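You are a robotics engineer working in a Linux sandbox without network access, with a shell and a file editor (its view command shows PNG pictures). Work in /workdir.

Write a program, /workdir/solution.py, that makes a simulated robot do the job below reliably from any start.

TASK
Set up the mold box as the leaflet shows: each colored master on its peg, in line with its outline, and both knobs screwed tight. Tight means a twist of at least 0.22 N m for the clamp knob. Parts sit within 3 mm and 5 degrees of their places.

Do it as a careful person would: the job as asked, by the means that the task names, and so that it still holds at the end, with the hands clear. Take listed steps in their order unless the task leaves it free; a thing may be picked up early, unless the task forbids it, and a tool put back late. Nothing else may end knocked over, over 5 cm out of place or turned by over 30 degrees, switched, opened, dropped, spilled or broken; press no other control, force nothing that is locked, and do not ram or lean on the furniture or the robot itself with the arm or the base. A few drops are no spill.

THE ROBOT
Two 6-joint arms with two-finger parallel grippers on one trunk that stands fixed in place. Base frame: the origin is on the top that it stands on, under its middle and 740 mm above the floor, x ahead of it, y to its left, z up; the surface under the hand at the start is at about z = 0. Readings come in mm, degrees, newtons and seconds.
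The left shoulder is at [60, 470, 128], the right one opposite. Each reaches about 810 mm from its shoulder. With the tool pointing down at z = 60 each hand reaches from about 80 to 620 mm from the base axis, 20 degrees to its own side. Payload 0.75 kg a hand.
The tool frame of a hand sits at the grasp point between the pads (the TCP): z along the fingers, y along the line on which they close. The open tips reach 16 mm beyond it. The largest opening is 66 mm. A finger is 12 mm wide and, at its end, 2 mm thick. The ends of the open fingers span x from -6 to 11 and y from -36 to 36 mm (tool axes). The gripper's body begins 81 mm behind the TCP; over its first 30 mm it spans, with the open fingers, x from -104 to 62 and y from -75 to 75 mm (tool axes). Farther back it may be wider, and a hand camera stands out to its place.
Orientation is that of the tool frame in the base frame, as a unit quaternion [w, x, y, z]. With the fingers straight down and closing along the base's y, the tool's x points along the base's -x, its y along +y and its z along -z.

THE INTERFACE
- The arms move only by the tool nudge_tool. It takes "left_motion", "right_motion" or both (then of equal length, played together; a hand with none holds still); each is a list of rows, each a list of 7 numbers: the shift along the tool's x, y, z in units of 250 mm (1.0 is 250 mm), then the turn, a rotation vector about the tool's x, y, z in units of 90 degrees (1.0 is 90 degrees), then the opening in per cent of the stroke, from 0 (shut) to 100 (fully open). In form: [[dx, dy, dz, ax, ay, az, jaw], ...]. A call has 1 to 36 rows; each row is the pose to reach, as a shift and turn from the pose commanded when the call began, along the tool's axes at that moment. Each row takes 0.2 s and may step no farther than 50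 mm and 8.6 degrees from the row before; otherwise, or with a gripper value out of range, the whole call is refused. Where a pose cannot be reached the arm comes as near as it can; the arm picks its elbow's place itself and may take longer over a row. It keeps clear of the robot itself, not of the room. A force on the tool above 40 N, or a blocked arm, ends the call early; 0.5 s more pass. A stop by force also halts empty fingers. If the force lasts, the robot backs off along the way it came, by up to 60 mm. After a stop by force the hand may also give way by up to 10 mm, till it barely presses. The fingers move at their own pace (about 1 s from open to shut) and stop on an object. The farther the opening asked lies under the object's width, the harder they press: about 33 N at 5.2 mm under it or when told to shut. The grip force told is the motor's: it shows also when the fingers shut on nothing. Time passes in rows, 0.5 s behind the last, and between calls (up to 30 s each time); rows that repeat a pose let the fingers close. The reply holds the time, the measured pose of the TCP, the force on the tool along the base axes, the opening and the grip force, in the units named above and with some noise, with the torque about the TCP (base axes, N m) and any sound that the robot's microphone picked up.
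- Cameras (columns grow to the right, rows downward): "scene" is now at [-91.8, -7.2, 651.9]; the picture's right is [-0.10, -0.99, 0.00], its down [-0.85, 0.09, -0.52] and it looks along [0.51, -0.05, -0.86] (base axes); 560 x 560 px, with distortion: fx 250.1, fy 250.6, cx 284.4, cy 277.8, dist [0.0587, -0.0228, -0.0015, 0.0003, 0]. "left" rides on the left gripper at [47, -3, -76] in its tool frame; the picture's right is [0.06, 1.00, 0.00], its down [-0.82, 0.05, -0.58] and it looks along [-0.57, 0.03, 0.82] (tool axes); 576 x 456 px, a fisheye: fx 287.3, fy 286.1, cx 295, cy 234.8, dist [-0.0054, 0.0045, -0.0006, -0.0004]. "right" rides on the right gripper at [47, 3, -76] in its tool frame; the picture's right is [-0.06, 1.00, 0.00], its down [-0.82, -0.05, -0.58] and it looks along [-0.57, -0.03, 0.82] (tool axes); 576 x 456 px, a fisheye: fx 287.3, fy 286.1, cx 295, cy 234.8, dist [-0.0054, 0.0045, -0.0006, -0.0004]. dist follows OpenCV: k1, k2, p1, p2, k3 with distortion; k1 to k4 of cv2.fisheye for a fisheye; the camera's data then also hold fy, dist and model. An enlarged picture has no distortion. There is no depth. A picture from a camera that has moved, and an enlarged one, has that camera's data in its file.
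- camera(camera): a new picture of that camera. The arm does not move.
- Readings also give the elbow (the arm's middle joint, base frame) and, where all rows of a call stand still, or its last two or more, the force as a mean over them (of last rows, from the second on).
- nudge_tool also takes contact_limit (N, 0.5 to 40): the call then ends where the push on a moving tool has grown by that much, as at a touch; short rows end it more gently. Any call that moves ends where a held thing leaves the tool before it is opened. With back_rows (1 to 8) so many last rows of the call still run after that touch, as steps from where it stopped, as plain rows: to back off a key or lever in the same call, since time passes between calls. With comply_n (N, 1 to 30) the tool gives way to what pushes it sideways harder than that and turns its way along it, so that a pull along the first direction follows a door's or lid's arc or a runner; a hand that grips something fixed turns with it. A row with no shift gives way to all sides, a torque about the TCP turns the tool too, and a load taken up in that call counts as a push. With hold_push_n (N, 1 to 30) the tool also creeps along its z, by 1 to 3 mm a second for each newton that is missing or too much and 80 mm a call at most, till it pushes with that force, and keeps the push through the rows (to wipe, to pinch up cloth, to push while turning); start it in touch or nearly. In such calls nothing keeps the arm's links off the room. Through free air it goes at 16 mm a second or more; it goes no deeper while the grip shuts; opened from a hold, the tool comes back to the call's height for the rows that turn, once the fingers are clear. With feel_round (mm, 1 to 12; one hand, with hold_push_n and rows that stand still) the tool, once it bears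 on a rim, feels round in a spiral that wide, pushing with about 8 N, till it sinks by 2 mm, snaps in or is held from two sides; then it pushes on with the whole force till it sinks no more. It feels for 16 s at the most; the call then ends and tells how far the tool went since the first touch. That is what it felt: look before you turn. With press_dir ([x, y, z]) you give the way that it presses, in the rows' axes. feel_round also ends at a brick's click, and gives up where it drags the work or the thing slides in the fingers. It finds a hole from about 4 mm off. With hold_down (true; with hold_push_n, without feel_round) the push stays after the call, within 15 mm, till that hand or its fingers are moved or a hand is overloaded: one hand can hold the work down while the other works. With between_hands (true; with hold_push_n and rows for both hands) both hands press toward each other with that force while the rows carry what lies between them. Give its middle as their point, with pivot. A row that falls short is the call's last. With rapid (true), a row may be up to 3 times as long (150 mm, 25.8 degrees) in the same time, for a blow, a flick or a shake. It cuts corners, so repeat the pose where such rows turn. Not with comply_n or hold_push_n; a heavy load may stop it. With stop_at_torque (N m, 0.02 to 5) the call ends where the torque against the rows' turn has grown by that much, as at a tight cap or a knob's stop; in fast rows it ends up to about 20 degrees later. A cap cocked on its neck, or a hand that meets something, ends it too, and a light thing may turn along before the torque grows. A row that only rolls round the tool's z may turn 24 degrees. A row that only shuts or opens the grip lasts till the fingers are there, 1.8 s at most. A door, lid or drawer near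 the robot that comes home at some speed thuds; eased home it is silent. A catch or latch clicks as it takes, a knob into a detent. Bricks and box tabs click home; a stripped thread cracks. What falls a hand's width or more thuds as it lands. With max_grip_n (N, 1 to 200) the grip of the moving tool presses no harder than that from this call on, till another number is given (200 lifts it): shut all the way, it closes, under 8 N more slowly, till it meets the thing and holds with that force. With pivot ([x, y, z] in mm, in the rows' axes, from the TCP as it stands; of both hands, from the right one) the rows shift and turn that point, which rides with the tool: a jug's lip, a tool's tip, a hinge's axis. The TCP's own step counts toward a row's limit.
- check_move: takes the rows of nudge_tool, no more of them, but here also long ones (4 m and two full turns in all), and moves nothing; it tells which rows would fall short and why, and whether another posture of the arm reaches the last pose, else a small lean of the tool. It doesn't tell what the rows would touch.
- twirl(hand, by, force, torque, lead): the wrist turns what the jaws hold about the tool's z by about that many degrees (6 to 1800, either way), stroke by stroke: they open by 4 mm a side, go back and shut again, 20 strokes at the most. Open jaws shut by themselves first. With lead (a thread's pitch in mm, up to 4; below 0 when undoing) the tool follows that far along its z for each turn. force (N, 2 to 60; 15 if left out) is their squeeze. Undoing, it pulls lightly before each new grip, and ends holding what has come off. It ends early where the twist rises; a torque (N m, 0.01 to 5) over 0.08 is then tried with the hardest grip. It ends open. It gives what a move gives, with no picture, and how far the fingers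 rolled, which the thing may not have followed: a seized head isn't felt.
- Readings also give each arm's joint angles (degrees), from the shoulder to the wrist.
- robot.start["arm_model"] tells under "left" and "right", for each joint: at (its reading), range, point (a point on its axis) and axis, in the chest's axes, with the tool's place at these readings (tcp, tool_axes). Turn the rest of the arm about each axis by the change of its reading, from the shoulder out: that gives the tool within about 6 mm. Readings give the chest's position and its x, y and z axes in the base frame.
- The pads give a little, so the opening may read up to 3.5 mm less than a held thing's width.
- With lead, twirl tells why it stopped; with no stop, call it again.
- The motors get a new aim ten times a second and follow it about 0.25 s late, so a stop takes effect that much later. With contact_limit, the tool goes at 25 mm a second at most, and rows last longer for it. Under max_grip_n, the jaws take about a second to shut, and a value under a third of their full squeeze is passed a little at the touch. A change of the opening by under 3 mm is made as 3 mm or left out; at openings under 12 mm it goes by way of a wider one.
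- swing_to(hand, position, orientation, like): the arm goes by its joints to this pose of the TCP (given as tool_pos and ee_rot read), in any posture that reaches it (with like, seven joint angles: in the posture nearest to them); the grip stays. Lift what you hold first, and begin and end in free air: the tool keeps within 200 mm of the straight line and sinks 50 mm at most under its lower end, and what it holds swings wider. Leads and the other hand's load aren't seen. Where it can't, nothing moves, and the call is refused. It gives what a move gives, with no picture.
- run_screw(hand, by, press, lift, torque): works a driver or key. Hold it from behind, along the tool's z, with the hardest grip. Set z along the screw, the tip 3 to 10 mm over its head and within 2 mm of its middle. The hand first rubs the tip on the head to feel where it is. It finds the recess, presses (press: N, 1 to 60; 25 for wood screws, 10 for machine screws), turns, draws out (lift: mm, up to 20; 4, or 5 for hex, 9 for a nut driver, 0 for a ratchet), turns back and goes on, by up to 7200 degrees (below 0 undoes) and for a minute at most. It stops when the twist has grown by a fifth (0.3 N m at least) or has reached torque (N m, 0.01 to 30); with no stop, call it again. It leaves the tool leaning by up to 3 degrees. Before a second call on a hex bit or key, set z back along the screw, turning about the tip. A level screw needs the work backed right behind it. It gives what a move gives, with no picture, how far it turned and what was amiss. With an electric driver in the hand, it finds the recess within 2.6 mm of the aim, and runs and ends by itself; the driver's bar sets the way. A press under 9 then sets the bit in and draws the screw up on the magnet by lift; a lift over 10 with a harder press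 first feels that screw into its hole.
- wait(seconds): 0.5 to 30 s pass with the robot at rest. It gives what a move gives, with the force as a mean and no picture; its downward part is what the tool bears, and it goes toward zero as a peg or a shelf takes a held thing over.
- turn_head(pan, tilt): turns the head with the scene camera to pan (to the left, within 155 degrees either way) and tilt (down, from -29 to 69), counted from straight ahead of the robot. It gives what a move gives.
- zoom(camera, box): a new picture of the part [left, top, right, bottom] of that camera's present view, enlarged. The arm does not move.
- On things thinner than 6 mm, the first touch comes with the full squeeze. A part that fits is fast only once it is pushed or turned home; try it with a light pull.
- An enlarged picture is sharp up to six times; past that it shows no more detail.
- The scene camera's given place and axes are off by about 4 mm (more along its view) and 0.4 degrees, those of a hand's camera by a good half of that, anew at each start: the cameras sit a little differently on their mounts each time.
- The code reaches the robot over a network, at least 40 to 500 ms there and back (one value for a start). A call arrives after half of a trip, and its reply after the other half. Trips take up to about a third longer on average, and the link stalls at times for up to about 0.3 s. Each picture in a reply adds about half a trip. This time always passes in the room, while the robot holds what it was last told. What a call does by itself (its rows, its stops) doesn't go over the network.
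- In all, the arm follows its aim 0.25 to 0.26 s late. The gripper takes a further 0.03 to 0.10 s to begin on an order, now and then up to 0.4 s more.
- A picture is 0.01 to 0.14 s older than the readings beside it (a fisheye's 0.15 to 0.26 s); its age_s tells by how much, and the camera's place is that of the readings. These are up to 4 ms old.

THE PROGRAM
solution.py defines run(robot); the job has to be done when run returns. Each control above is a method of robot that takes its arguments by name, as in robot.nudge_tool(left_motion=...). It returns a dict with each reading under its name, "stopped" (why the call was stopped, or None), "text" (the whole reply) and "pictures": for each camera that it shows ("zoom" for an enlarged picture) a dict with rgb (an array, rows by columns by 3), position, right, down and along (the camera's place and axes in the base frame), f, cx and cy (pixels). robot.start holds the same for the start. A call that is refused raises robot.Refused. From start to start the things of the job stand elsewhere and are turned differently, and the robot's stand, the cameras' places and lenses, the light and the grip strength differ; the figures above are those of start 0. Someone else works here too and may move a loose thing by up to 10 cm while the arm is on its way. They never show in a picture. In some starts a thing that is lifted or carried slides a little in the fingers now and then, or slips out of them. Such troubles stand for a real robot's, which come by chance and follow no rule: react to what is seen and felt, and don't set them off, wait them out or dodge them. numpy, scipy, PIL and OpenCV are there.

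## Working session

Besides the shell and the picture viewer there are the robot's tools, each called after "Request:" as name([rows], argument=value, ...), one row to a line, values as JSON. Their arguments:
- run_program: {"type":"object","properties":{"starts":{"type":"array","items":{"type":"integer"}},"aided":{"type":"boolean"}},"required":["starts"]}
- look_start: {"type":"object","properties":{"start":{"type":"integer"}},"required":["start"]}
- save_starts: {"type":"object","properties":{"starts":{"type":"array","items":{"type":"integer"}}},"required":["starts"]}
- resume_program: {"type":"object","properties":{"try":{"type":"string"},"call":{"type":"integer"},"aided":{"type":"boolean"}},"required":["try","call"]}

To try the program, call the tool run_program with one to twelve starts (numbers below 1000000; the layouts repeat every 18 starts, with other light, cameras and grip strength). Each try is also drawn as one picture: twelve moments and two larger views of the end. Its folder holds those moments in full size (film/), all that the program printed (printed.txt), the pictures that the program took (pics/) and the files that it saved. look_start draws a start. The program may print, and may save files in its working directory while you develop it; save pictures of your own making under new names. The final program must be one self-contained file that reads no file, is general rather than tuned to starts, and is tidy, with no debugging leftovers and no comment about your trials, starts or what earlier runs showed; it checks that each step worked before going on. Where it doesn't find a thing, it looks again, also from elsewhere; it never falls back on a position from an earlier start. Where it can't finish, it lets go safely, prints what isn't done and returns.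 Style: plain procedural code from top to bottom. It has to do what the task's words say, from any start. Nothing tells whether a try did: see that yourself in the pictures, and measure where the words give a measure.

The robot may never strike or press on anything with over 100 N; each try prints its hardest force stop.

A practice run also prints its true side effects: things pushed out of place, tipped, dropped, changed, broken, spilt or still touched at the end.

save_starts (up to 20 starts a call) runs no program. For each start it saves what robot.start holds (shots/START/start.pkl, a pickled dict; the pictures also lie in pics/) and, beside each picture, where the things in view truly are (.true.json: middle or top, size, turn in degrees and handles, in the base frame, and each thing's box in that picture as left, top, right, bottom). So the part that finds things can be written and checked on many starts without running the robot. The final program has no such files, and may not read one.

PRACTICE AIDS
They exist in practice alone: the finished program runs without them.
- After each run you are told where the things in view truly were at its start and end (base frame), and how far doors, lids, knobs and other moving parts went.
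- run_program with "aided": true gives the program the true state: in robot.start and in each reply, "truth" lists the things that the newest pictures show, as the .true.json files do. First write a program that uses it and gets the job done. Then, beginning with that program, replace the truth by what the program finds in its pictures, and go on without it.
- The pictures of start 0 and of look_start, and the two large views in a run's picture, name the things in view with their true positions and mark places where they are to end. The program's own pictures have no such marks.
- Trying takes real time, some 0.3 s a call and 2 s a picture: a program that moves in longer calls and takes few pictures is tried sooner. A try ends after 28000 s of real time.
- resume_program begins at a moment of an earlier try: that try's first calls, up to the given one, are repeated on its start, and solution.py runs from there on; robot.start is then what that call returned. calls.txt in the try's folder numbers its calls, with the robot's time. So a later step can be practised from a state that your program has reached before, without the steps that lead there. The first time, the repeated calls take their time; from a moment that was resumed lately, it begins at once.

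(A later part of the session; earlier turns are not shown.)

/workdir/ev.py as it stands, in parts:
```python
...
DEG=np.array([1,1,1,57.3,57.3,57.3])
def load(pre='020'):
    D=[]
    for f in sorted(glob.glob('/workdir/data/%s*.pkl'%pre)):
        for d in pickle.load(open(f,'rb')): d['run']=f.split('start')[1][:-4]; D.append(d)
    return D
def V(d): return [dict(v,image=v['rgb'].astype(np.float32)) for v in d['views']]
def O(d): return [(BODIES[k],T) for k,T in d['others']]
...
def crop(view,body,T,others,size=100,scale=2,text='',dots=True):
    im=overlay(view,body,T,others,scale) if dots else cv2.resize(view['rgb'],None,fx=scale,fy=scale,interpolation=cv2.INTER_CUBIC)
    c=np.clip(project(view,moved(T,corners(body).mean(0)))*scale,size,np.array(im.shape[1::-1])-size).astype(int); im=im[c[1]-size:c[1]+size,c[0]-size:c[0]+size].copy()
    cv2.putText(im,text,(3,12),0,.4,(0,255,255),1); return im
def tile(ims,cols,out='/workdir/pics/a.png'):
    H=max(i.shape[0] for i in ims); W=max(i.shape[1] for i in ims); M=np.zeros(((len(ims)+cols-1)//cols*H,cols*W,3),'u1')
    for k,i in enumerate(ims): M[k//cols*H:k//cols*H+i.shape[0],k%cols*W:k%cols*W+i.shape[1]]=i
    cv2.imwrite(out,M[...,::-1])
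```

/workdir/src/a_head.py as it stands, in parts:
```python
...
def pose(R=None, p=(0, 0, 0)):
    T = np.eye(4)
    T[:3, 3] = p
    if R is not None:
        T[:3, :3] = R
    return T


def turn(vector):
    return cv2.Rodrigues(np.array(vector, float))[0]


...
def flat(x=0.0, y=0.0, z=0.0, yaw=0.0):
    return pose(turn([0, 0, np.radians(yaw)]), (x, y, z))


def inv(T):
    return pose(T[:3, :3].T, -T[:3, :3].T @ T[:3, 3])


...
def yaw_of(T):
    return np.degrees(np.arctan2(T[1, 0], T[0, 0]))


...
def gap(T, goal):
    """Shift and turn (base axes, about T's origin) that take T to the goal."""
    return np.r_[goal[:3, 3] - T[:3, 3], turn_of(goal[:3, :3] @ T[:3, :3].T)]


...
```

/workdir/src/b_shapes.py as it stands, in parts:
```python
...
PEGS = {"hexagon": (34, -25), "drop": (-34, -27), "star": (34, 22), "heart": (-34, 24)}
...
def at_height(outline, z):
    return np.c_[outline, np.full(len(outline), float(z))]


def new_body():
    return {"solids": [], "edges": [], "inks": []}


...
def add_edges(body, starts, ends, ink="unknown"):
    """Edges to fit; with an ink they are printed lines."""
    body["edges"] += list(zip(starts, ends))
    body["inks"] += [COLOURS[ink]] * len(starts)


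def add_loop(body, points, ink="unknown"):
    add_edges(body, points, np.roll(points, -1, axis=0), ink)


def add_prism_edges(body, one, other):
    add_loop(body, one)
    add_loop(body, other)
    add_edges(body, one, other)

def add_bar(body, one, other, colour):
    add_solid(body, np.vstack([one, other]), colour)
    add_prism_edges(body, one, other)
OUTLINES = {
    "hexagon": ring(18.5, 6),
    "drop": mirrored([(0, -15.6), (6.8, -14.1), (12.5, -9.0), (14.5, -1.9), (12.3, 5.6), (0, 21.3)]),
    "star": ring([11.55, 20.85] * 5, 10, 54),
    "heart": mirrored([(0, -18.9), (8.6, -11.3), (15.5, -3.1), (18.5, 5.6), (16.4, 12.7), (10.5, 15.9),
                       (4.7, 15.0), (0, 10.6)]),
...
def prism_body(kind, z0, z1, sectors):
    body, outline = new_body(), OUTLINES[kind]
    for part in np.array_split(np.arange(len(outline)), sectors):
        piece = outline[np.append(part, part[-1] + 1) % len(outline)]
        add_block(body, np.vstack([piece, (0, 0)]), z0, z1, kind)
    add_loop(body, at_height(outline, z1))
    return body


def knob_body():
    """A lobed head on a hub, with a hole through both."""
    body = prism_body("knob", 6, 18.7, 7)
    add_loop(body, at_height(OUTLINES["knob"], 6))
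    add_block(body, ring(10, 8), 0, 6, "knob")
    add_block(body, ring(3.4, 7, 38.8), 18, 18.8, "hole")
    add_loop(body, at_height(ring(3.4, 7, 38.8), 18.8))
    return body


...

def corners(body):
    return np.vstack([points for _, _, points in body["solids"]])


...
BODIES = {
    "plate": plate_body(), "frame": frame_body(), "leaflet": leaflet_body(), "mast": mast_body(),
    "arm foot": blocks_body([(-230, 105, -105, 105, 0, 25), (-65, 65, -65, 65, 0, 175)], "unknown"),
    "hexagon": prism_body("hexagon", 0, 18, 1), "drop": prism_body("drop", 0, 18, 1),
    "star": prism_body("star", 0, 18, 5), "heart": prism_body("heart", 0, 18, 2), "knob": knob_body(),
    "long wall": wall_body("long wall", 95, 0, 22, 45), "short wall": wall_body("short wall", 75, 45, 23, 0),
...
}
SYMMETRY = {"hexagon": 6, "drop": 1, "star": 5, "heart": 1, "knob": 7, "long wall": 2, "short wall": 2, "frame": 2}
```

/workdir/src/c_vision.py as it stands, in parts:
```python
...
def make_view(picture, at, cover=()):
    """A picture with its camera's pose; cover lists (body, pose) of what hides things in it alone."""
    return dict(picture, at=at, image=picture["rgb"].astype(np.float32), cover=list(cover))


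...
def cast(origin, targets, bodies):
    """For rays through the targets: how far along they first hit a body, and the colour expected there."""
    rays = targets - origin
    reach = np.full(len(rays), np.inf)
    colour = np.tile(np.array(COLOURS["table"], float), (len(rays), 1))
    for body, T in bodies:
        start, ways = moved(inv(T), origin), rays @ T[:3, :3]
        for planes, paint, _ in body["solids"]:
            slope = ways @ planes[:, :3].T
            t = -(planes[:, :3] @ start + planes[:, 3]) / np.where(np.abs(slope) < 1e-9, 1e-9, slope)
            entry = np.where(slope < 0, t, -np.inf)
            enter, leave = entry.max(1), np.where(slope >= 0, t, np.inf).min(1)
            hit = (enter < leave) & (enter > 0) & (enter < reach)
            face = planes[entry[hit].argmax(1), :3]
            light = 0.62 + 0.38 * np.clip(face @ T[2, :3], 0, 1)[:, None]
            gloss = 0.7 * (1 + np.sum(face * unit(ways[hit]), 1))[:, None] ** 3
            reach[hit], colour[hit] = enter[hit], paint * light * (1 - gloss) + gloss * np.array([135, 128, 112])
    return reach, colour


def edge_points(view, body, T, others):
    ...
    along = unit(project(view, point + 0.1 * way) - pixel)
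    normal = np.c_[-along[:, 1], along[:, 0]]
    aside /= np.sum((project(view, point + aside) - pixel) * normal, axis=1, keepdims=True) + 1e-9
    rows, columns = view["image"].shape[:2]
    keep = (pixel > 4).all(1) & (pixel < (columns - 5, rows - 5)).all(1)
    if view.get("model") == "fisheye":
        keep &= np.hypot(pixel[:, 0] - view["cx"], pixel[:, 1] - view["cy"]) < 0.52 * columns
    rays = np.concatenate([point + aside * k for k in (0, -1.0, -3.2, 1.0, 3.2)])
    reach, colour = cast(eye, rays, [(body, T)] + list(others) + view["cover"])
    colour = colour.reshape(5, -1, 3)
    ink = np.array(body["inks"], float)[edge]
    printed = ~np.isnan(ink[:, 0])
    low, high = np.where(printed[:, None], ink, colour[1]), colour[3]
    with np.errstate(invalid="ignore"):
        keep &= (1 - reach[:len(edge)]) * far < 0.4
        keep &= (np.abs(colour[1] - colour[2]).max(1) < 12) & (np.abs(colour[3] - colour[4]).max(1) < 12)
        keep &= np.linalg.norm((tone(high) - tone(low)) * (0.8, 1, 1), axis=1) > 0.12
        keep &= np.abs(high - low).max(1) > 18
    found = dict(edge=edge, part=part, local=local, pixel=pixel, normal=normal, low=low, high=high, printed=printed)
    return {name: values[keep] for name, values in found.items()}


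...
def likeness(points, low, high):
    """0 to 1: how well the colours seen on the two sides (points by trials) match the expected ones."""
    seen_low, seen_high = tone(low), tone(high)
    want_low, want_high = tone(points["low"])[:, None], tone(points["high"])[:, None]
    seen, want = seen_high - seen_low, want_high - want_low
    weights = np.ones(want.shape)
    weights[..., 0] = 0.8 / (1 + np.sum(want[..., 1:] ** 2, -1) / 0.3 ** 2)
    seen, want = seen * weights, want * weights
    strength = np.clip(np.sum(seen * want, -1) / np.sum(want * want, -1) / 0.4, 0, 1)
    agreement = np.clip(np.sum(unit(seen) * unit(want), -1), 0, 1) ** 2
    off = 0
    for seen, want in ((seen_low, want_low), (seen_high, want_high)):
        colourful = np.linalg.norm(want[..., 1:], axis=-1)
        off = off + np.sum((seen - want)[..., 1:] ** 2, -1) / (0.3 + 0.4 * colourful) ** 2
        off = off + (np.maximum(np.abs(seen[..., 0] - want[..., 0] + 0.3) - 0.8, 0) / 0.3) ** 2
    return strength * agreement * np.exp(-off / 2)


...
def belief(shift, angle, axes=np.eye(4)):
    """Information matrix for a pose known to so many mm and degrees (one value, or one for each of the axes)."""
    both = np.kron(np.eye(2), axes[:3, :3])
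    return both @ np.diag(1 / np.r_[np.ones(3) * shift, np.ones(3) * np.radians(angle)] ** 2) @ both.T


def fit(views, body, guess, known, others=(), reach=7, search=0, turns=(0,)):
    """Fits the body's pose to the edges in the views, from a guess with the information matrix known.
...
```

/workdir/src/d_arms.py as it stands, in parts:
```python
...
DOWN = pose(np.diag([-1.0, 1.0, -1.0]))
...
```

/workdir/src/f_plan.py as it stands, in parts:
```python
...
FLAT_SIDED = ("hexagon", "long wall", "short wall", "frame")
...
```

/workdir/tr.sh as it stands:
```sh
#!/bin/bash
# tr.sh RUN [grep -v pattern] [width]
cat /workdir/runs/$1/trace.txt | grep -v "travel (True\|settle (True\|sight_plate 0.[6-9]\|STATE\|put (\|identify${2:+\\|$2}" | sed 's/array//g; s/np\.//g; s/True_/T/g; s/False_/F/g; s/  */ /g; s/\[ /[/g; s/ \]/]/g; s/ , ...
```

View /workdir/pics/a.png

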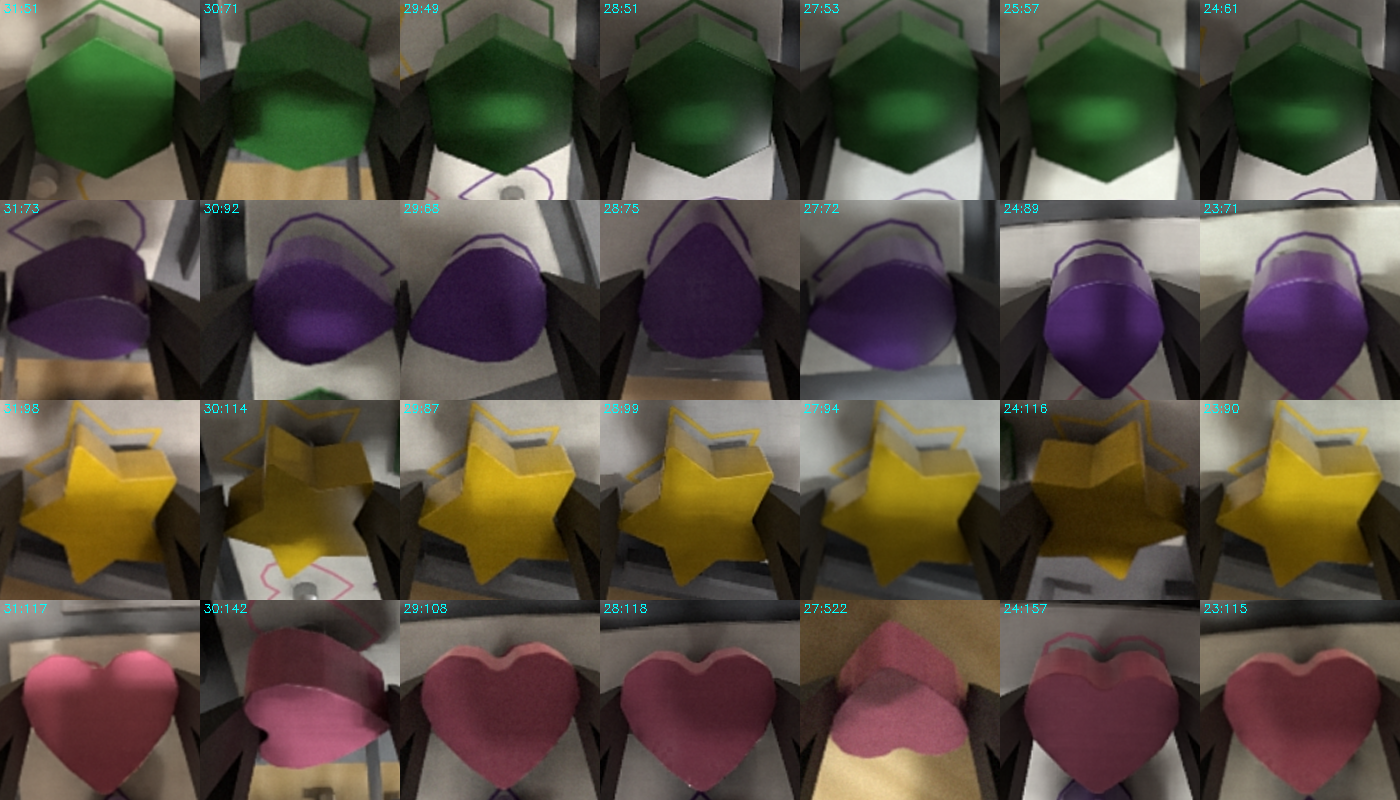

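```bash
cd /workdir; cat > t27.py <<'EOF'
exec(open('ev.py').read())
D=load(); kinds=sys.argv[1].split(',') if len(sys.argv)>1 else list(PEGS)
verbose=len(sys.argv)>2
def first_fit(d,held):
    kind=d['kind']; tool=d['tool']; twist=0.6 if kind in FLAT_SIDED else 5
    return fit(V(d),BODIES[kind],tool@held,belief((1.5,1.5,0.8),(0.5,1.0,twist),tool),O(d),search=6,turns=(-8,-4,0,4,8))
ims=[]
for kind in kinds:
    sh=[];dev=[];home=[];seat=[];ss=[];th=[];ts=[]; last={}
    for d in D:
        if d['kind']!=kind: continue
        if d['run']=='27' and kind=='heart' and d['call']>200: continue
        if d['what']=='load':
            key=(d['run'],d['grip'])
            r=first_fit(d,last.get(key,d['first'])); h=inv(d['tool'])@r['at']
            if r['share']>0.3: last[key]=h
            sh.append(r['share']); dev.append(gap(d['first'],h)*DEG)
            if r['share']<0.7 and verbose: ims.append(crop(V(d)[0],BODIES[kind],r['at'],O(d),110,1.5,d['run']+':%d %.2f'%(d['call'],r['share'])))
        elif d['what']=='home':
            key=(d['run'],d['grip'])
            if d['ok'] and key in last: home.append(gap(d['seat'],d['tool']@last[key])*DEG)
        elif d['what']=='seat':
            r=fit(V(d),BODIES[kind],d['guess'],belief((2,2,2),(1.5,1.5,5)),O(d),search=5,turns=(-8,-4,0,4,8))
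            seat.append(gap(d['seat'],r['at'])*DEG); ss.append(r['share'])
        elif d['what']=='thing':
            r=fit(V(d),BODIES[kind],d['guess'],belief((8,8,2),(0.8,0.8,8)),O(d),search=13,turns=(-12,-6,0,6,12))
            ts.append(r['share']); th.append(gap(d['guess'],r['at'])*DEG)
    rms=lambda a:np.sqrt(np.mean(np.square(a),0)); mx=lambda a:np.abs(a).max(0)
    print(kind,'load share',np.round(np.percentile(sh,[0,10,50])*100),'dev mean',np.mean(dev,0),'sd',np.std(dev,0))
    print('    home rms',rms(home),'z mean %.1f'%np.mean(home,0)[2],'| seat share',np.round(np.percentile(ss,[0,50])*100),'mean z %.1f'%np.mean(seat,0)[2],'max',mx(seat),'| thing',np.round(np.percentile(ts,[0,10,50])*100),'z %.1f'%np.mean(th,0)[2])
if ims: tile(ims[:24],6)
EOF
python t27.py
python - <<'EOF'
import re
s=open('/workdir/src/b_shapes.py').read()
s=s.replace("""    add_loop(body, at_height(outline, z1))
    return body
""","""    add_prism_edges(body, at_height(outline, z0), at_height(outline, z1))
    return body
""").replace("""    add_loop(body, at_height(OUTLINES["knob"], 6))
""","")
s=s.replace("    add_edges(body, one, other)\n\ndef add_bar","    add_edges(body, one, other)\n\n\ndef add_bar")
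open('/workdir/src/b_shapes.py','w').write(s)
s=open('/workdir/src/c_vision.py').read()
s=s.replace('''    """For rays through the targets: how far along they first hit a body, and the colour expected there."""''','''    """For rays through the targets: how far along they first hit a body, the colour expected there, and which body."""''')
s=s.replace("""    reach = np.full(len(rays), np.inf)
""","""    reach, which = np.full(len(rays), np.inf), np.full(len(rays), -1)
""")
s=s.replace("""    for body, T in bodies:
        start, ways""","""    for number, (body, T) in enumerate(bodies):
        start, ways""")
s=s.replace("""            reach[hit], colour[hit] = enter[hit], paint * light * (1 - gloss) + gloss * np.array([135, 128, 112])
    return reach, colour
""","""            colour[hit] = paint * light * (1 - gloss) + gloss * np.array([135, 128, 112])
            reach[hit], which[hit] = enter[hit], number
    return reach, colour, which
""")
s=s.replace("""    reach, colour = cast(eye, rays, [(body, T)] + list(others) + view["cover"])
    colour = colour.reshape(5, -1, 3)
""","""    reach, colour, which = cast(eye, rays, [(body, T)] + list(others) + view["cover"])
    colour, inner = colour.reshape(5, -1, 3), (which.reshape(5, -1)[1:] == 0).all(0) & body["shiny"]
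""")
s=s.replace("low=low, high=high, printed=printed)","low=low, high=high, printed=printed,\n                 inner=inner)")
s=s.replace("""    seen, want = seen * weights, want * weights
""","""    seen, want = seen * weights, want * weights
    seen[..., 0] *= np.where(points["inner"][:, None] & (seen[..., 0] * want[..., 0] < 0), -1, 1)
""")
open('/workdir/src/c_vision.py','w').write(s)
s=open('/workdir/src/b_shapes.py').read()
s=s.replace('''def new_body():
    return {"solids": [], "edges": [], "inks": []}''','''def new_body(shiny=False):
    """Of two faces of a shiny body, either may look the brighter."""
    return {"solids": [], "edges": [], "inks": [], "shiny": shiny}''')
s=s.replace("body, outline = new_body(), OUTLINES[kind]",'body, outline = new_body(shiny=kind in PEGS), OUTLINES[kind]')
open('/workdir/src/b_shapes.py','w').write(s)
EOF
sed -i 's/    cover=list(cover))/&/' src/c_vision.py
python - <<'EOF'
s=open('/workdir/ev.py').read()
s=s.replace("def V(d): return [dict(v,image=v['rgb'].astype(np.float32)) for v in d['views']]","def V(d): return [dict(v,image=v['rgb'].astype(np.float32)) for v in d['views']]")
EOF
echo NEW; python t27.py hexagon,drop,star,heart v
```

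```text
hexagon load share [38. 40. 92.] dev mean [-0.7  0.1 -0.4 -0.2 -0.  -0.2] sd [0.7 0.5 0.5 0.2 0.4 0.3]
    home rms [0.7 1.  0.8 3.2 0.2 0.3] z mean 0.5 | seat share [ 94. 100.] mean z -0.0 max [0.4 0.6 0.3 1.1 1.2 0.9] | thing [  0.  88. 100.] z -0.4
drop load share [52. 64. 76.] dev mean [-0.3  0.3 -0.4 -0.  -0.1 -1.7] sd [0.8 0.6 0.6 0.2 0.4 5.3]
    home rms [0.5 1.2 1.1 0.6 0.9 0.2] z mean -0.4 | seat share [62. 89.] mean z -0.7 max [0.9 2.1 2.6 1.1 1.4 7.3] | thing [90. 91. 94.] z -0.1
star load share [60. 65. 91.] dev mean [-0.4  0.2 -0.  -0.   0.5  0.5] sd [0.4 0.5 0.5 0.2 0.7 2. ]
    home rms [0.9 0.6 0.7 0.6 0.4 0.2] z mean 0.4 | seat share [84. 92.] mean z 0.2 max [0.7 0.7 0.5 1.  0.7 2.6] | thing [77. 77. 91.] z 0.1
heart load share [13. 35. 50.] dev mean [-0.6  0.  -0.3  0.1 -0.5  0.7] sd [1.  0.7 1.2 0.2 2.4 2.3]
    home rms [1.7 1.  3.6 0.7 6.5 0.9] z mean 1.4 | seat share [52. 86.] mean z 0.5 max [1.1 0.9 4.  0.5 1.9 3.4] | thing [66. 72. 86.] z -0.5
NEW
hexagon load share [60. 67. 87.] dev mean [-0.6  0.2 -0.4 -0.2  0.2 -0.1] sd [0.6 0.5 0.7 0.3 0.6 0.2]
    home rms [0.7 1.  0.8 2.8 0.2 0.2] z mean 0.5 | seat share [72. 91.] mean z 2.7 max [2.3 2.7 3.6 5.4 4.8 1.4] | thing [ 0. 71. 77.] z -0.4
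drop load share [53. 67. 81.] dev mean [-0.5  0.3 -0.2 -0.   0.2 -1.5] sd [0.9 0.6 0.7 0.2 1.  5.3]
    home rms [0.6 1.1 0.8 0.8 1.9 0.4] z mean -0.5 | seat share [56. 78.] mean z 0.9 max [1.8 2.1 3.2 4.1 3.1 1.5] | thing [67. 80. 88.] z -0.3
star load share [64. 68. 83.] dev mean [-0.6  0.2  0.3 -0.   0.3  0.5] sd [0.5 0.6 0.7 0.2 0.6 1.9]
    home rms [0.9 0.8 0.5 0.8 0.6 0.2] z mean 0.1 | seat share [49. 75.] mean z 1.1 max [1.9 1.4 2.7 2.2 4.3 2.7] | thing [64. 70. 79.] z -0.5
heart load share [38. 48. 76.] dev mean [-0.9  0.1  0.2  0.  -0.6  0.7] sd [0.8 0.5 1.4 0.2 2.1 2.2]
    home rms [1.4 0.8 2.9 0.6 6.8 1. ] z mean 0.9 | seat share [24. 76.] mean z 1.0 max [3.  2.6 3.9 2.5 1.9 4.5] | thing [51. 67. 88.] z -0.8
```

View /workdir/pics/a.png

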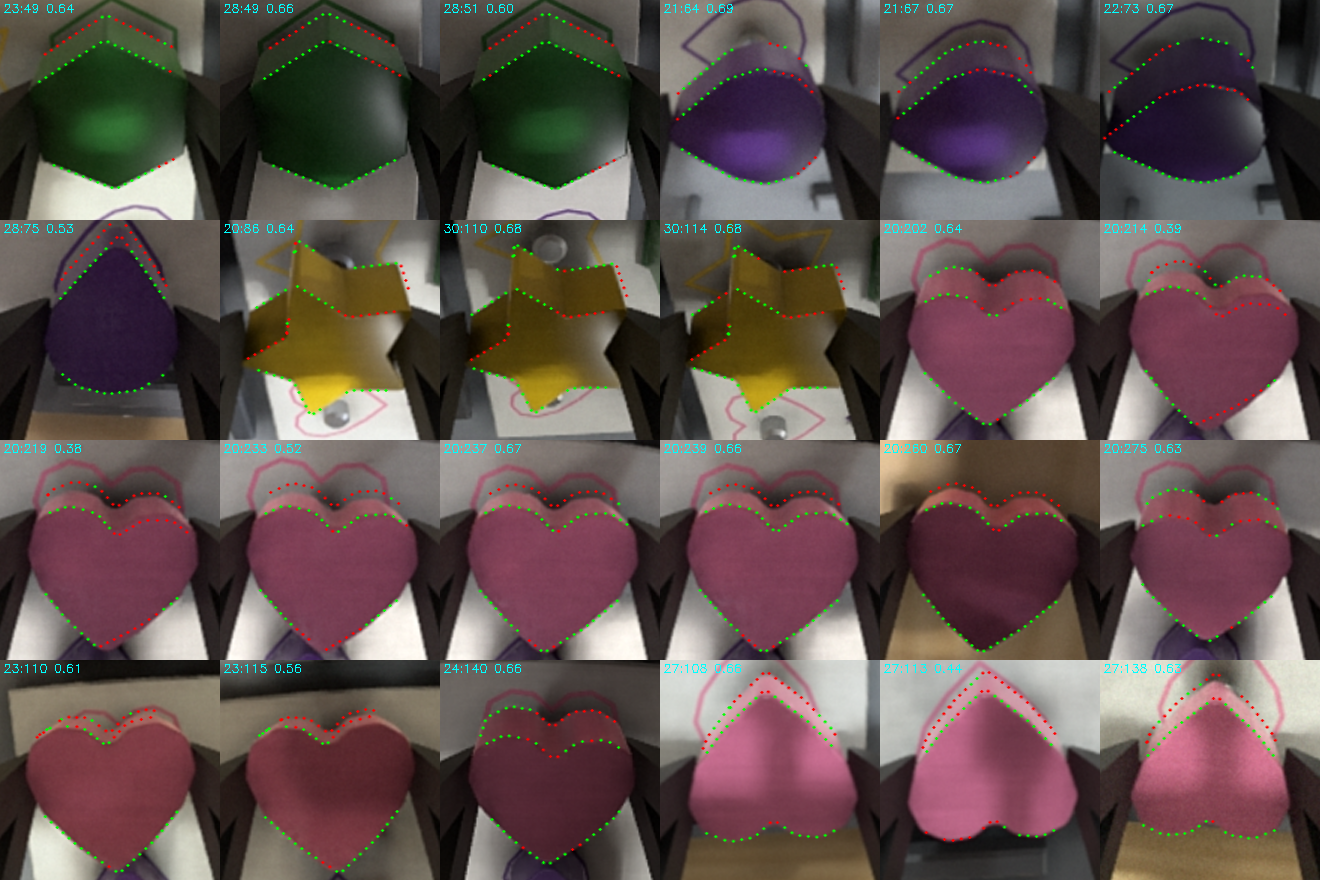

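```bash
cd /workdir; cat > t28.py <<'EOF'
exec(open('ev.py').read())
D=load(); kind=sys.argv[1]
def first_fit(d,held,shift=(1.5,1.5,0.8),pitch=1.0):
    kind=d['kind']; tool=d['tool']; twist=0.6 if kind in FLAT_SIDED else 5
    return fit(V(d),BODIES[kind],tool@held,belief(shift,(0.5,pitch,twist),tool),O(d),search=6,turns=(-8,-4,0,4,8))
last={}; done=set()
for d in D:
    if d['kind']!=kind or d['run'] in done: continue
    if d['what']=='load':
        key=(d['run'],d['grip']); first=d['first']
        r=first_fit(d,last.get(key,d['first'])); h=inv(d['tool'])@r['at']; last[key]=h
        r2=first_fit(d,h,(2,1.5,2),4); h2=inv(d['tool'])@r2['at']
        print(d['run'],d['call'],'%.2f'%r['share'],gap(d['first'],h)*DEG,'%.2f'%r2['share'],gap(d['first'],h2)*DEG)
    elif d['what']=='home':
        print('   HOME',d['ok'],'old',gap(first,d['held'])*DEG,'res',gap(d['seat'],d['tool']@d['held'])*DEG,'first',first[:3,3],round(yaw_of(DOWN@first))); done.add(d['run'])
EOF
python t28.py heart
```

```text
20 107 0.92 [-1.2 -0.4  0.6  0.2  0.2  0.2] 0.89 [-1.2 -0.4  0.8  0.4  0.2  0. ]
20 111 0.78 [-1.3 -0.3  0.9  0.3  0.1  0.2] 0.77 [-1.4 -0.3  1.   0.4  0.2  0.2]
20 116 0.81 [-1.3 -0.3  0.7  0.3 -0.  -0.1] 0.83 [-1.3 -0.3  0.7  0.2 -0.1 -0.1]
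   HOME False old [-2.4 -3.7 -0.4  0.8 17.1 -8.8] res [ 4.1 -0.1  7.3  0.5 -0.5 -0.4] first [ 7.3 -2.  23.2] -180
21 106 0.91 [-0.6 -0.6  0.4 -0.1 -0.6 -0.2] 0.92 [-0.7 -0.6  0.5 -0.1 -0.8 -0.2]
21 111 0.77 [-0.8 -0.7  0.6 -0.2 -1.   0. ] 0.77 [-0.9 -0.7  0.7 -0.2 -1.3  0.1]
   HOME True old [-0.6 -0.7  0.5 -0.1 -0.5 -0.3] res [-1.6  1.2 -0.8  0.4 -0.1  0.1] first [-0.   0.  23.8] 90
22 111 0.83 [ 0.8  1.  -1.5 -0.  -0.4  0.8] 0.87 [ 1.   1.  -2.1 -0.1 -0.3  0.9]
22 116 0.79 [ 0.9  1.  -2.  -0.1 -0.3  0.9] 0.81 [ 1.   1.  -2.2 -0.1 -0.2  0.9]
22 119 0.78 [ 0.9  1.  -2.2 -0.1 -0.3  0.9] 0.78 [ 1.   1.  -2.3 -0.1 -0.2  0.9]
   HOME True old [ 1.4  1.3 -2.8 -0.2 -2.2  1.1] res [ 0.5  0.6  0.6  0.2 -0.2  0. ] first [13.2  0.1 21.3] -90
23 110 0.61 [ 0.1  0.6 -0.5  0.  -0.3 -1.8] 0.64 [ 1.2  0.6 -1.3 -0.1  1.4 -2.2]
23 115 0.56 [ 0.1  0.6 -0.7 -0.1 -0.4 -2.6] 0.58 [ 0.   0.6 -0.8 -0.1 -0.9 -2.5]
   HOME True old [-3.2  0.4  1.5  0.  -5.1  0.2] res [-1.9 -0.1 -2.2 -0.3  0.1  0. ] first [-2.6  0.  22. ] 90
24 135 0.91 [-1.3 -0.3 -0.6  0.  -0.   5.3] 0.89 [-1.3 -0.3 -0.7  0.1 -0.1  5.4]
24 140 0.66 [-1.5 -0.3 -0.5 -0.  -0.3  6.2] 0.66 [-1.6 -0.3 -0.4 -0.  -0.5  6.1]
   HOME False old [-1.7 -0.3 -0.2 -0.1  0.2  5.5] res [-0.3  1.7  7.4  0.4 -0.1  0.1] first [ 1.2  0.  22.8] 90
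27 108 0.66 [-0.7  1.1 -0.6  0.1 -0.3 -0.2] 0.67 [-0.7  1.1 -0.8  0.2 -0.3 -0.2]
27 113 0.44 [-0.7  1.1 -0.8  0.1 -0.5 -0.1] 0.40 [-0.8  1.1 -0.8  0.1 -0.7 -0.3]
27 117 0.80 [-0.7  1.2 -0.9 -0.  -0.1 -0.5] 0.80 [-0.6  1.2 -1.  -0.1  0.2 -0.5]
   HOME True old [ -6.1   1.    3.4   0.1 -13.7   0. ] res [ 3.5 -0.8  2.5  0.2 -0.1 -0.3] first [ 8.6  0.  23.4] -90
28 115 0.70 [-0.  -0.4 -0.7 -0.  -0.5  0. ] 0.94 [-0.2 -0.4 -0.9 -0.  -1.3  0.2]
28 118 0.71 [-0.1 -0.4 -0.6 -0.  -0.7 -0. ] 0.72 [-0.9 -0.4 -0.4 -0.  -3.   0.3]
   HOME True old [-2.  -0.5 -0.3  0.  -6.3  0.6] res [ 0.4  1.5 -1.7  0.4 -0.4  0.4] first [-2.9 -0.  25.4] 90
29 103 0.77 [ 0.6 -0.   0.1 -0.   0.3  0.8] 0.73 [ 0.8 -0.   0.  -0.   0.7  0.8]
29 108 0.75 [ 0.7 -0.1  0.2 -0.   0.8  0.8] 0.76 [ 0.9 -0.1  0.1  0.   1.4  0.8]
   HOME True old [-1.1 -0.1  0.5  0.  -4.4 -0.1] res [-0.1  0.5 -2.2  0.3 -0.2  0.4] first [-3.4  0.  20.6] 90
30 133 0.98 [-1.   0.3  0.8 -0.4 -0.2 -0.8] 0.98 [-1.2  0.4  1.2 -0.7 -0.5 -1. ]
30 138 0.77 [-1.1  0.4  0.9 -0.5 -0.3 -0.8] 0.66 [-1.   0.4  0.7 -0.6  0.5 -1.3]
30 142 0.86 [-1.1  0.5  1.  -0.3 -0.1 -0.9] 0.89 [-1.2  0.5  1.1  0.  -0.1 -0.8]
   HOME True old [-0.7  0.7  0.4  0.   0.5 -0.2] res [ 0.5  0.3  0.3  0.3 -0.2  0.1] first [10.6 -1.9 23.5] -180
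31 117 0.90 [-1.7  0.1  0.6 -0.   0.2  0. ] 0.90 [-1.7  0.   1.  -0.   0.9  0.2]
   HOME True old [-1.7  0.1  0.7 -0.   0.2 -0.1] res [-1.   0.6 -1.3  0.  -0.1  0.2] first [-5.7 -0.  21.1] 90
```

```bash
cd /workdir; cat > t29.py <<'EOF'
exec(open('ev.py').read())
D=load(); kinds=sys.argv[1].split(',')
last={}; ims=[]
for d in D:
    if d['kind'] not in kinds or d['what']!='load': continue
    if d['run']=='27' and d['call']>200: continue
    kind=d['kind']; tool=d['tool']; twist=0.6 if kind in FLAT_SIDED else 5; key=(d['run'],d['grip']); held=last.get(key,d['first']); views=V(d); others=O(d)
    f0=found=fit(views,BODIES[kind],tool@held,belief((1.5,1.5,0.8),(0.5,1.0,twist),tool),others,search=6,turns=(-8,-4,0,4,8))
    if f0['share']<0.75:
        alts=[]
        for down,pitch in [(down,pitch) for down in (0,5) for pitch in (0,-6,6,-14,14)]:
            slide=flat(3,0,8+down)@pose(turn([0,np.radians(pitch),0]))@flat(-3,0,-8)
            alts.append(fit(views,BODIES[kind],tool@slide@held,belief((4,1.5,4),(0.5,4,twist),tool),others,search=8))
        b=max(alts,key=lambda r:r['share']*r['number'])
        g=gap(held,inv(tool)@b['at'])*DEG
        adopt=b['share']>f0['share']+0.15 and b['number']>1.15*f0['number']
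        if b['number']>1.05*f0['number']: print(kind,d['run'],d['call'],'%.2f %d -> %.2f %d'%(f0['share'],f0['number'],b['share'],b['number']),g,'ADOPT' if adopt else '')
        if adopt: found=b; ims.append(crop(views[0],BODIES[kind],b['at'],others,110,1.5 if kind in OUTLINES else 0.6,d['run']+':%d %.2f'%(d['call'],b['share'])))
    last[key]=inv(tool)@found['at']
if ims: tile(ims[:24],6)
EOF
python t29.py hexagon,drop,star,heart,knob; for r in runs/0*; do if [ -f $r/trace.txt ]; then grep -H "left the tool" $r/trace.txt | cut -c1-120; fi; done
```

```text
hexagon 20 50 0.71 40 -> 0.74 64 [-5.3 -0.2  4.8 -0.3 -8.9 -0.4] 
drop 20 66 0.75 41 -> 0.85 46 [-1.1 -0.1 -1.4 -0.1  1.9  1.6] 
star 20 86 0.64 41 -> 0.70 45 [-0.7 -0.7  0.9  0.1 -1.8 -0.8] 
heart 20 214 0.39 24 -> 0.78 46 [-1.4 -0.2 -2.8  0.1 -8.7  1.7] ADOPT
heart 20 275 0.63 34 -> 0.66 37 [-0.6 -0.   0.9  0.  -0.9  0.1] 
drop 21 64 0.69 38 -> 0.76 55 [ -9.5  -1.3   6.8  -0.4 -17.   -3.1] 
drop 21 67 0.67 38 -> 0.78 45 [ 0.5  0.4 -1.   0.  -0.6 -0.9] 
drop 22 68 0.75 41 -> 0.83 44 [ 0.7  1.1 -0.5 -0.1  2.   0.6] 
drop 22 73 0.67 40 -> 0.78 45 [ 0.2 -0.   0.1 -0.2  2.7  1.3] 
hexagon 23 49 0.64 37 -> 0.50 52 [ 2.6  1.3  8.8 -0.   1.6 -0. ] 
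heart 23 110 0.61 36 -> 0.88 45 [-4.3  0.4  1.8  0.  -7.9  0.5] ADOPT
drop 27 72 0.71 41 -> 0.77 46 [ -9.    0.1   6.2  -0.5 -18.4  -4.8] 
heart 27 108 0.66 42 -> 0.69 45 [-0.7  1.1 -0.8  0.1 -0.3 -0.2] 
heart 27 113 0.44 28 -> 0.68 50 [ 2.9 -0.9  1.9  1.3  9.5 -0.9] ADOPT
heart 27 117 0.54 37 -> 0.79 50 [-2.7  0.6 -2.4 -0.4 -8.8  0.7] ADOPT
heart 27 138 0.63 40 -> 0.68 44 [-2.3  0.6  3.  -0.2 -2.7 -0.4] 
heart 27 141 0.48 32 -> 0.72 48 [-2.2  0.1  2.  -0.1 -3.4  0.2] ADOPT
heart 27 181 0.62 40 -> 0.74 46 [-2.9  0.4  3.7 -0.3 -3.1 -0.2] 
heart 27 186 0.46 30 -> 0.68 46 [ 4.  -0.1  3.7 -0.   3.5  0.2] ADOPT
heart 27 188 0.41 26 -> 0.61 40 [ 0.7  1.3 -0.3  0.3  8.5 -1.3] ADOPT
hexagon 28 49 0.66 38 -> 0.81 51 [ 5.7 -0.2 -6.3  0.   8.3 -0.1] ADOPT
drop 28 70 0.73 43 -> 0.83 48 [ -3.8  -0.2   2.5   0.1 -11.6  -1. ] 
drop 28 75 0.53 31 -> 0.75 44 [ -5.4   0.4   4.2  -0.2 -12.9  -2. ] ADOPT
heart 28 115 0.70 38 -> 0.95 41 [ -3.1  -0.4  -0.5   0.  -10.    0.2] 
star 30 110 0.68 47 -> 0.72 50 [-1.8  0.2  2.1  0.1 -1.  -2.5] 
star 30 114 0.68 47 -> 0.71 50 [-1.  -0.2  1.4  0.  -0.9  0.1] 
runs/017_start0/trace.txt:[28] STOP nudge_tool stopped in row 4 (left hand): the held thing left the tool; the commanded
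runs/019_start3/trace.txt:[30] STOP nudge_tool stopped in row 18 (right hand): the held thing left the tool; the command
runs/020_start23/trace.txt:[138] STOP nudge_tool stopped in row 7 (left hand): the held thing left the tool; the command
runs/020_start28/trace.txt:[137] STOP nudge_tool stopped in row 9 (left hand): the held thing left the tool; the command
```

View /workdir/pics/a.png

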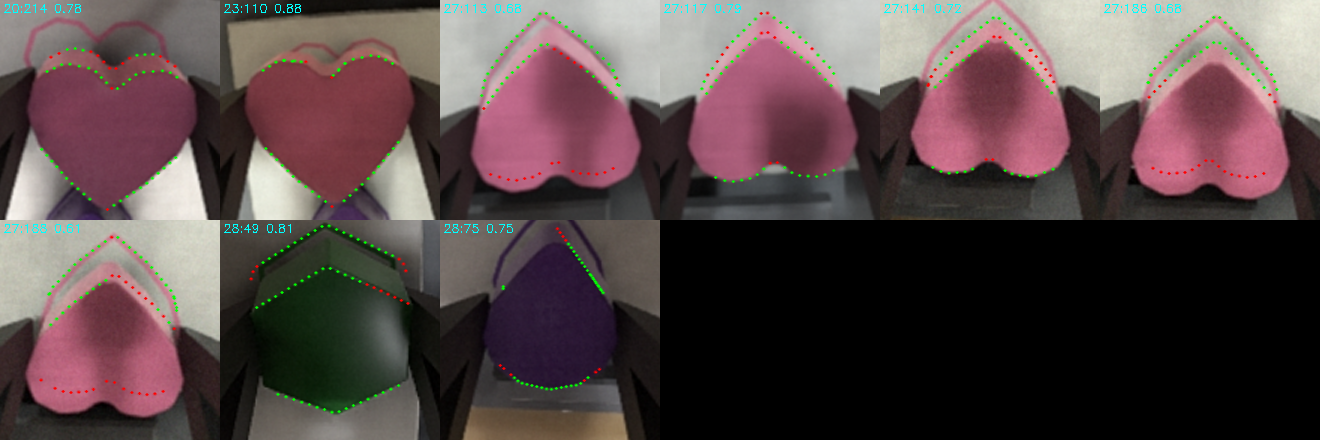

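```bash
cd /workdir; python t29.py "long wall,short wall,frame"; python t27.py "long wall,short wall,frame"; ./tr.sh 020_start23 "sight_load" | awk -F'[][]' '$2>=128 && $2<=142'; ./tr.sh 020_start28 "sight_load" | awk -F'[][]' '$2>=128 && $2<=140'; python - <<'EOF'
import pickle
for r,c in (('020_start23',138),('020_start28',137)):
    s,L=pickle.load(open(f'/workdir/runs/{r}/log.pkl','rb'))
    for k in (c-2,c-1):
        n,a,rep=L[k]; print(n,len(a.get('left_motion',[])),rep['left_tool_pos'],rep['clock'],rep['text'][:260].replace('\n',' | '))
EOF
```

```text
long wall 20 321 0.59 118 -> 0.57 130 [ 1.4 -0.3 -1.3  0.5 -0.2 -0.1] 
long wall 20 327 0.74 114 -> 0.73 120 [-0.3  0.  -0.5 -0.1 -0.2 -0.1] 
short wall 20 349 0.69 74 -> 0.72 78 [ 0.3 -0.1 -2.5 -0.1 -0.1 -0. ] 
long wall 21 132 0.72 157 -> 0.76 170 [ 0.4  0.2  3.2 -0.   3.   0.8] 
long wall 21 158 0.19 35 -> 0.50 104 [-2.6  0.6 10.1 -0.6  0.3  0.1] ADOPT
long wall 28 184 0.52 120 -> 0.52 131 [-5.7 -0.3  1.7  0.5  0.1  0. ] 
long wall 28 188 0.42 99 -> 0.48 111 [-7.4  0.4  1.8 -0.5 -0.9 -0.1] 
long wall 28 231 0.53 44 -> 0.64 51 [ 4.8  0.1  2.   0.   5.4 -0.2] 
long wall 28 266 0.09 26 -> 0.13 39 [-10.    5.7  -2.9   0.6  -6.1   1.6] 
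long wall 28 283 0.19 51 -> 0.39 77 [-4.2 -6.2 -1.2 -0.5 -4.7 -1.2] ADOPT
long wall 28 309 0.25 17 -> 0.41 30 [-3.4 -0.3  6.1 -0.   2.   0.3] ADOPT
long wall 28 344 0.37 79 -> 0.40 83 [ 3.1 -0.1 -0.2  0.  -0.2  0.1] 
long wall 28 358 0.41 88 -> 0.48 96 [-4.8  0.1 -1.7  0.1 -3.3 -0.3] 
long wall 28 377 0.34 22 -> 0.45 32 [-10.5  -0.2  -6.4  -0.  -10.4   0.3] 
long wall 28 390 0.33 73 -> 0.75 154 [-7.3 -0.9  4.2  0.3  0.9  0.2] ADOPT
long wall 30 195 0.71 111 -> 0.74 122 [-0.6 -0.1 -0.3  0.1 -0.1  0.1] 
short wall 30 220 0.64 76 -> 0.62 110 [ 0.3 -0.7 -0.3  0.2  0.2  0.5] 
long wall load share [ 9. 33. 52.] dev mean [-0.4  0.1 -0.5  0.1  0.1  0.1] sd [1.8 1.  1.9 0.4 3.2 0.3]
    home rms [1.1 1.3 1.1 0.6 0.3 0.3] z mean 0.7 | seat share [78. 83.] mean z 0.4 max [1.8 0.7 2.5 0.4 0.6 0.3] | thing [ 4. 10. 95.] z 0.8
short wall load share [61. 64. 73.] dev mean [ 0.8  0.  -0.3  0.1  0.   0.1] sd [0.9 0.5 0.8 0.3 0.2 0.3]
    home rms [1.1 0.7 0.3 0.4 0.3 0.2] z mean 0.0 | seat share [58. 79.] mean z 0.3 max [1.2 1.5 0.8 0.6 0.4 0.3] | thing [88. 89. 96.] z 1.0
frame load share [51. 51. 56.] dev mean [ 0.1  0.5 -0.5  0.1 -0.  -0. ] sd [1.3 0.4 0.4 0.3 0.1 0.2]
    home rms [0.5 1.  1.7 0.8 0.2 0.2] z mean 1.7 | seat share [58. 60.] mean z 1.2 max [0.5 0.9 1.3 0.2 0.5 0.3] | thing [63. 65. 69.] z 1.5
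[129] fit#99 check_seat 0.64 49 [2.1 0.3 2.7 0.2 0.5 1.6]
[129] check_seat ('heart', True, ([0.3, 0.1, 0.5, -0.1, 0.5, 1.6])) 
[129] bring ('heart', True) (2.4s)
[133] fit#100 sight_thing 0.99 112 [-1.3 -0.5 0. 0.1 0. -0.1]
[137] pick ('long wall 2', True, ('left', 1.2, 'lean', 0, 'toolyaw', -90, 18, ([343.5, -0.1, 12., -89.8])), 7.
[138] STOP nudge_tool stopped in row 7 (left hand): the held thing left the tool; the commanded pose is now th
[138] travel (False, 'left', ([343.4, 20.7, 81.3]), ([-37.1, -206.1, -42.2])) 
[139] unload ('', None) 
[142] find_near_seat ('long wall 2', False) 
[128] fit#125 check_seat 0.71 56 [-0.1 -1. 1.5 0.1 0.1 1.3]
[128] check_seat ('heart', True, ([0.2, 0.5, -0.2, 0.5, -0.3, 1.7])) 
[128] bring ('heart', True) (2.2s)
[132] fit#126 sight_thing 1.00 115 [0.3 -1. 0.7 -0.1 0. 0.]
[136] pick ('long wall 2', True, ('left', 1.2, 'lean', 0, 'toolyaw', -90, 18, ([335.1, 0.4, 12., -89.9])), 6.9
[137] STOP nudge_tool stopped in row 9 (left hand): the held thing left the tool; the commanded pose is now th
[137] travel (False, 'left', ([335.1, 21.2, 82.6]), ([-21.2, -143.1, -42.9])) 
[138] unload ('', None) 
nudge_tool 10 [393.6, 317.0, 76.7] 390.5 clock: 390.5 | left_tool_pos: [393.6, 317.0, 76.7] | left_ee_rot: [-0.011, 0.701, 0.713, 0.001] | left_force: [-1.5, 1.9, -2.9] | left_wrist_torque: [0.03, -0.01, -0.12] | left_width: 7.2 | left_grip_force: 32.7 | left_joint angles: [24.9, 8.8, 0.0, 108.8, -0.5, 63.5, -63.9
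nudge_tool 19 [378.2, 230.2, 123.6] 393.0 clock: 393.0 | left_tool_pos: [378.2, 230.2, 123.6] | left_ee_rot: [-0.004, 0.706, 0.708, 0.001] | left_force: [0.6, 0.6, -0.3] | left_wrist_torque: [0.04, -0.02, -0.05] | left_width: 0.0 | left_grip_force: 25.7 | left_joint angles: [37.1, 10.6, 0.0, 96.6, -0.2, 73.4, -52.7
nudge_tool 10 [383.8, 302.4, 76.9] 376.2 clock: 376.2 | left_tool_pos: [383.8, 302.4, 76.9] | left_ee_rot: [-0.008, 0.581, 0.814, 0.01] | left_force: [-4.1, 2.5, -2.7] | left_wrist_torque: [0.01, -0.08, -0.03] | left_width: 6.9 | left_grip_force: 32.6 | left_joint angles: [28.1, 8.2, 0.0, 109.6, -1.4, 63.0, -42.3]
nudge_tool 18 [362.6, 165.3, 125.7] 379.1 clock: 379.1 | left_tool_pos: [362.6, 165.3, 125.7] | left_ee_rot: [0.0, 0.635, 0.772, 0.01] | left_force: [-0.7, 0.6, 0.0] | left_wrist_torque: [-0.05, -0.07, 0.0] | left_width: 0.0 | left_grip_force: 25.8 | left_joint angles: [45.7, 15.9, 0.0, 88.5, -1.3, 75.8, -32.9] | lef
```

```bash
cd /workdir; python - <<'EOF'
s=open('/workdir/src/b_shapes.py').read()
s=s.replace('''SYMMETRY = {"hexagon": 6''','''# of a master that stands on something only the top outline shows clearly
STANDING = dict(BODIES, **{kind: top_only(BODIES[kind]) for kind in PEGS})
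SYMMETRY = {"hexagon": 6''')
s=s.replace('''def corners(body):''','''def top_only(body):
    top = corners(body)[:, 2].max()
    edges = [(start, end) for start, end in body["edges"] if start[2] == end[2] == top]
    return dict(body, edges=edges, inks=body["inks"][:len(edges)])


def corners(body):''')
open('/workdir/src/b_shapes.py','w').write(s)
EOF
cat > t30.py <<'EOF'
exec(open('ev.py').read())
D=load()
rms=lambda a:np.sqrt(np.mean(np.square(a),0)); mx=lambda a:np.abs(a).max(0)
for shiny in (False,True):
  for zs,tilt in ((2,1.5),(0.7,0.8)):
    for kind in PEGS:
        body=dict(STANDING[kind],shiny=shiny); seat=[];ss=[]
        for d in D:
            if d['kind']!=kind or d['what']!='seat': continue
            g=d['guess'] if zs==2 else d['seat']
            r=fit(V(d),body,g,belief((2,2,zs),(tilt,tilt,5)),O(d),search=5,turns=(-8,-4,0,4,8))
            seat.append(gap(d['seat'],r['at'])*DEG); ss.append(r['share'])
        print(shiny,zs,kind,np.round(np.percentile(ss,[0,20,50])*100),'mean z %.1f'%np.mean(seat,0)[2],'max',mx(seat))
EOF
python t30.py; python t27.py knob 2>&1 | head -3
```

```text
False 2 hexagon [ 94. 100. 100.] mean z -0.0 max [0.4 0.6 0.3 1.1 1.2 0.9]
False 2 drop [62. 79. 89.] mean z -0.7 max [0.9 2.1 2.6 1.1 1.4 7.3]
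False 2 star [84. 89. 92.] mean z 0.2 max [0.7 0.7 0.5 1.  0.7 2.6]
False 2 heart [52. 71. 86.] mean z 0.5 max [1.1 0.9 4.  0.5 1.9 3.4]
False 0.7 hexagon [ 94. 100. 100.] mean z 0.0 max [0.4 0.6 0.4 0.4 0.7 0.8]
False 0.7 drop [74. 79. 89.] mean z -0.3 max [0.2 1.  0.9 0.5 0.5 2.4]
False 0.7 star [85. 90. 94.] mean z 0.1 max [0.8 0.6 0.3 0.6 0.6 2.5]
False 0.7 heart [51. 73. 86.] mean z 0.1 max [1.3 0.8 1.8 0.3 0.7 2.7]
True 2 hexagon [ 96. 100. 100.] mean z -0.0 max [0.4 0.6 0.3 1.1 1.2 0.9]
True 2 drop [67. 80. 90.] mean z -0.7 max [0.9 1.9 2.6 1.1 1.4 7.7]
True 2 star [84. 89. 93.] mean z 0.2 max [0.7 0.7 0.5 1.1 0.9 2.6]
True 2 heart [55. 71. 88.] mean z 0.5 max [1.1 1.2 4.  0.7 1.9 2.5]
True 0.7 hexagon [ 96. 100. 100.] mean z 0.0 max [0.4 0.6 0.4 0.4 0.7 0.9]
True 0.7 drop [74. 79. 89.] mean z -0.2 max [0.3 1.  0.7 0.6 0.6 2.4]
True 0.7 star [87. 90. 94.] mean z 0.1 max [0.8 0.6 0.3 0.7 0.6 2.5]
True 0.7 heart [52. 73. 88.] mean z 0.1 max [1.3 0.9 1.8 0.4 0.7 2.7]
Traceback (most recent call last):
  File "/workdir/t27.py", line 29, in <module>
    print(kind,'load share',np.round(np.percentile(sh,[0,10,50])*100),'dev mean',np.mean(dev,0),'sd',np.std(dev,0))
```

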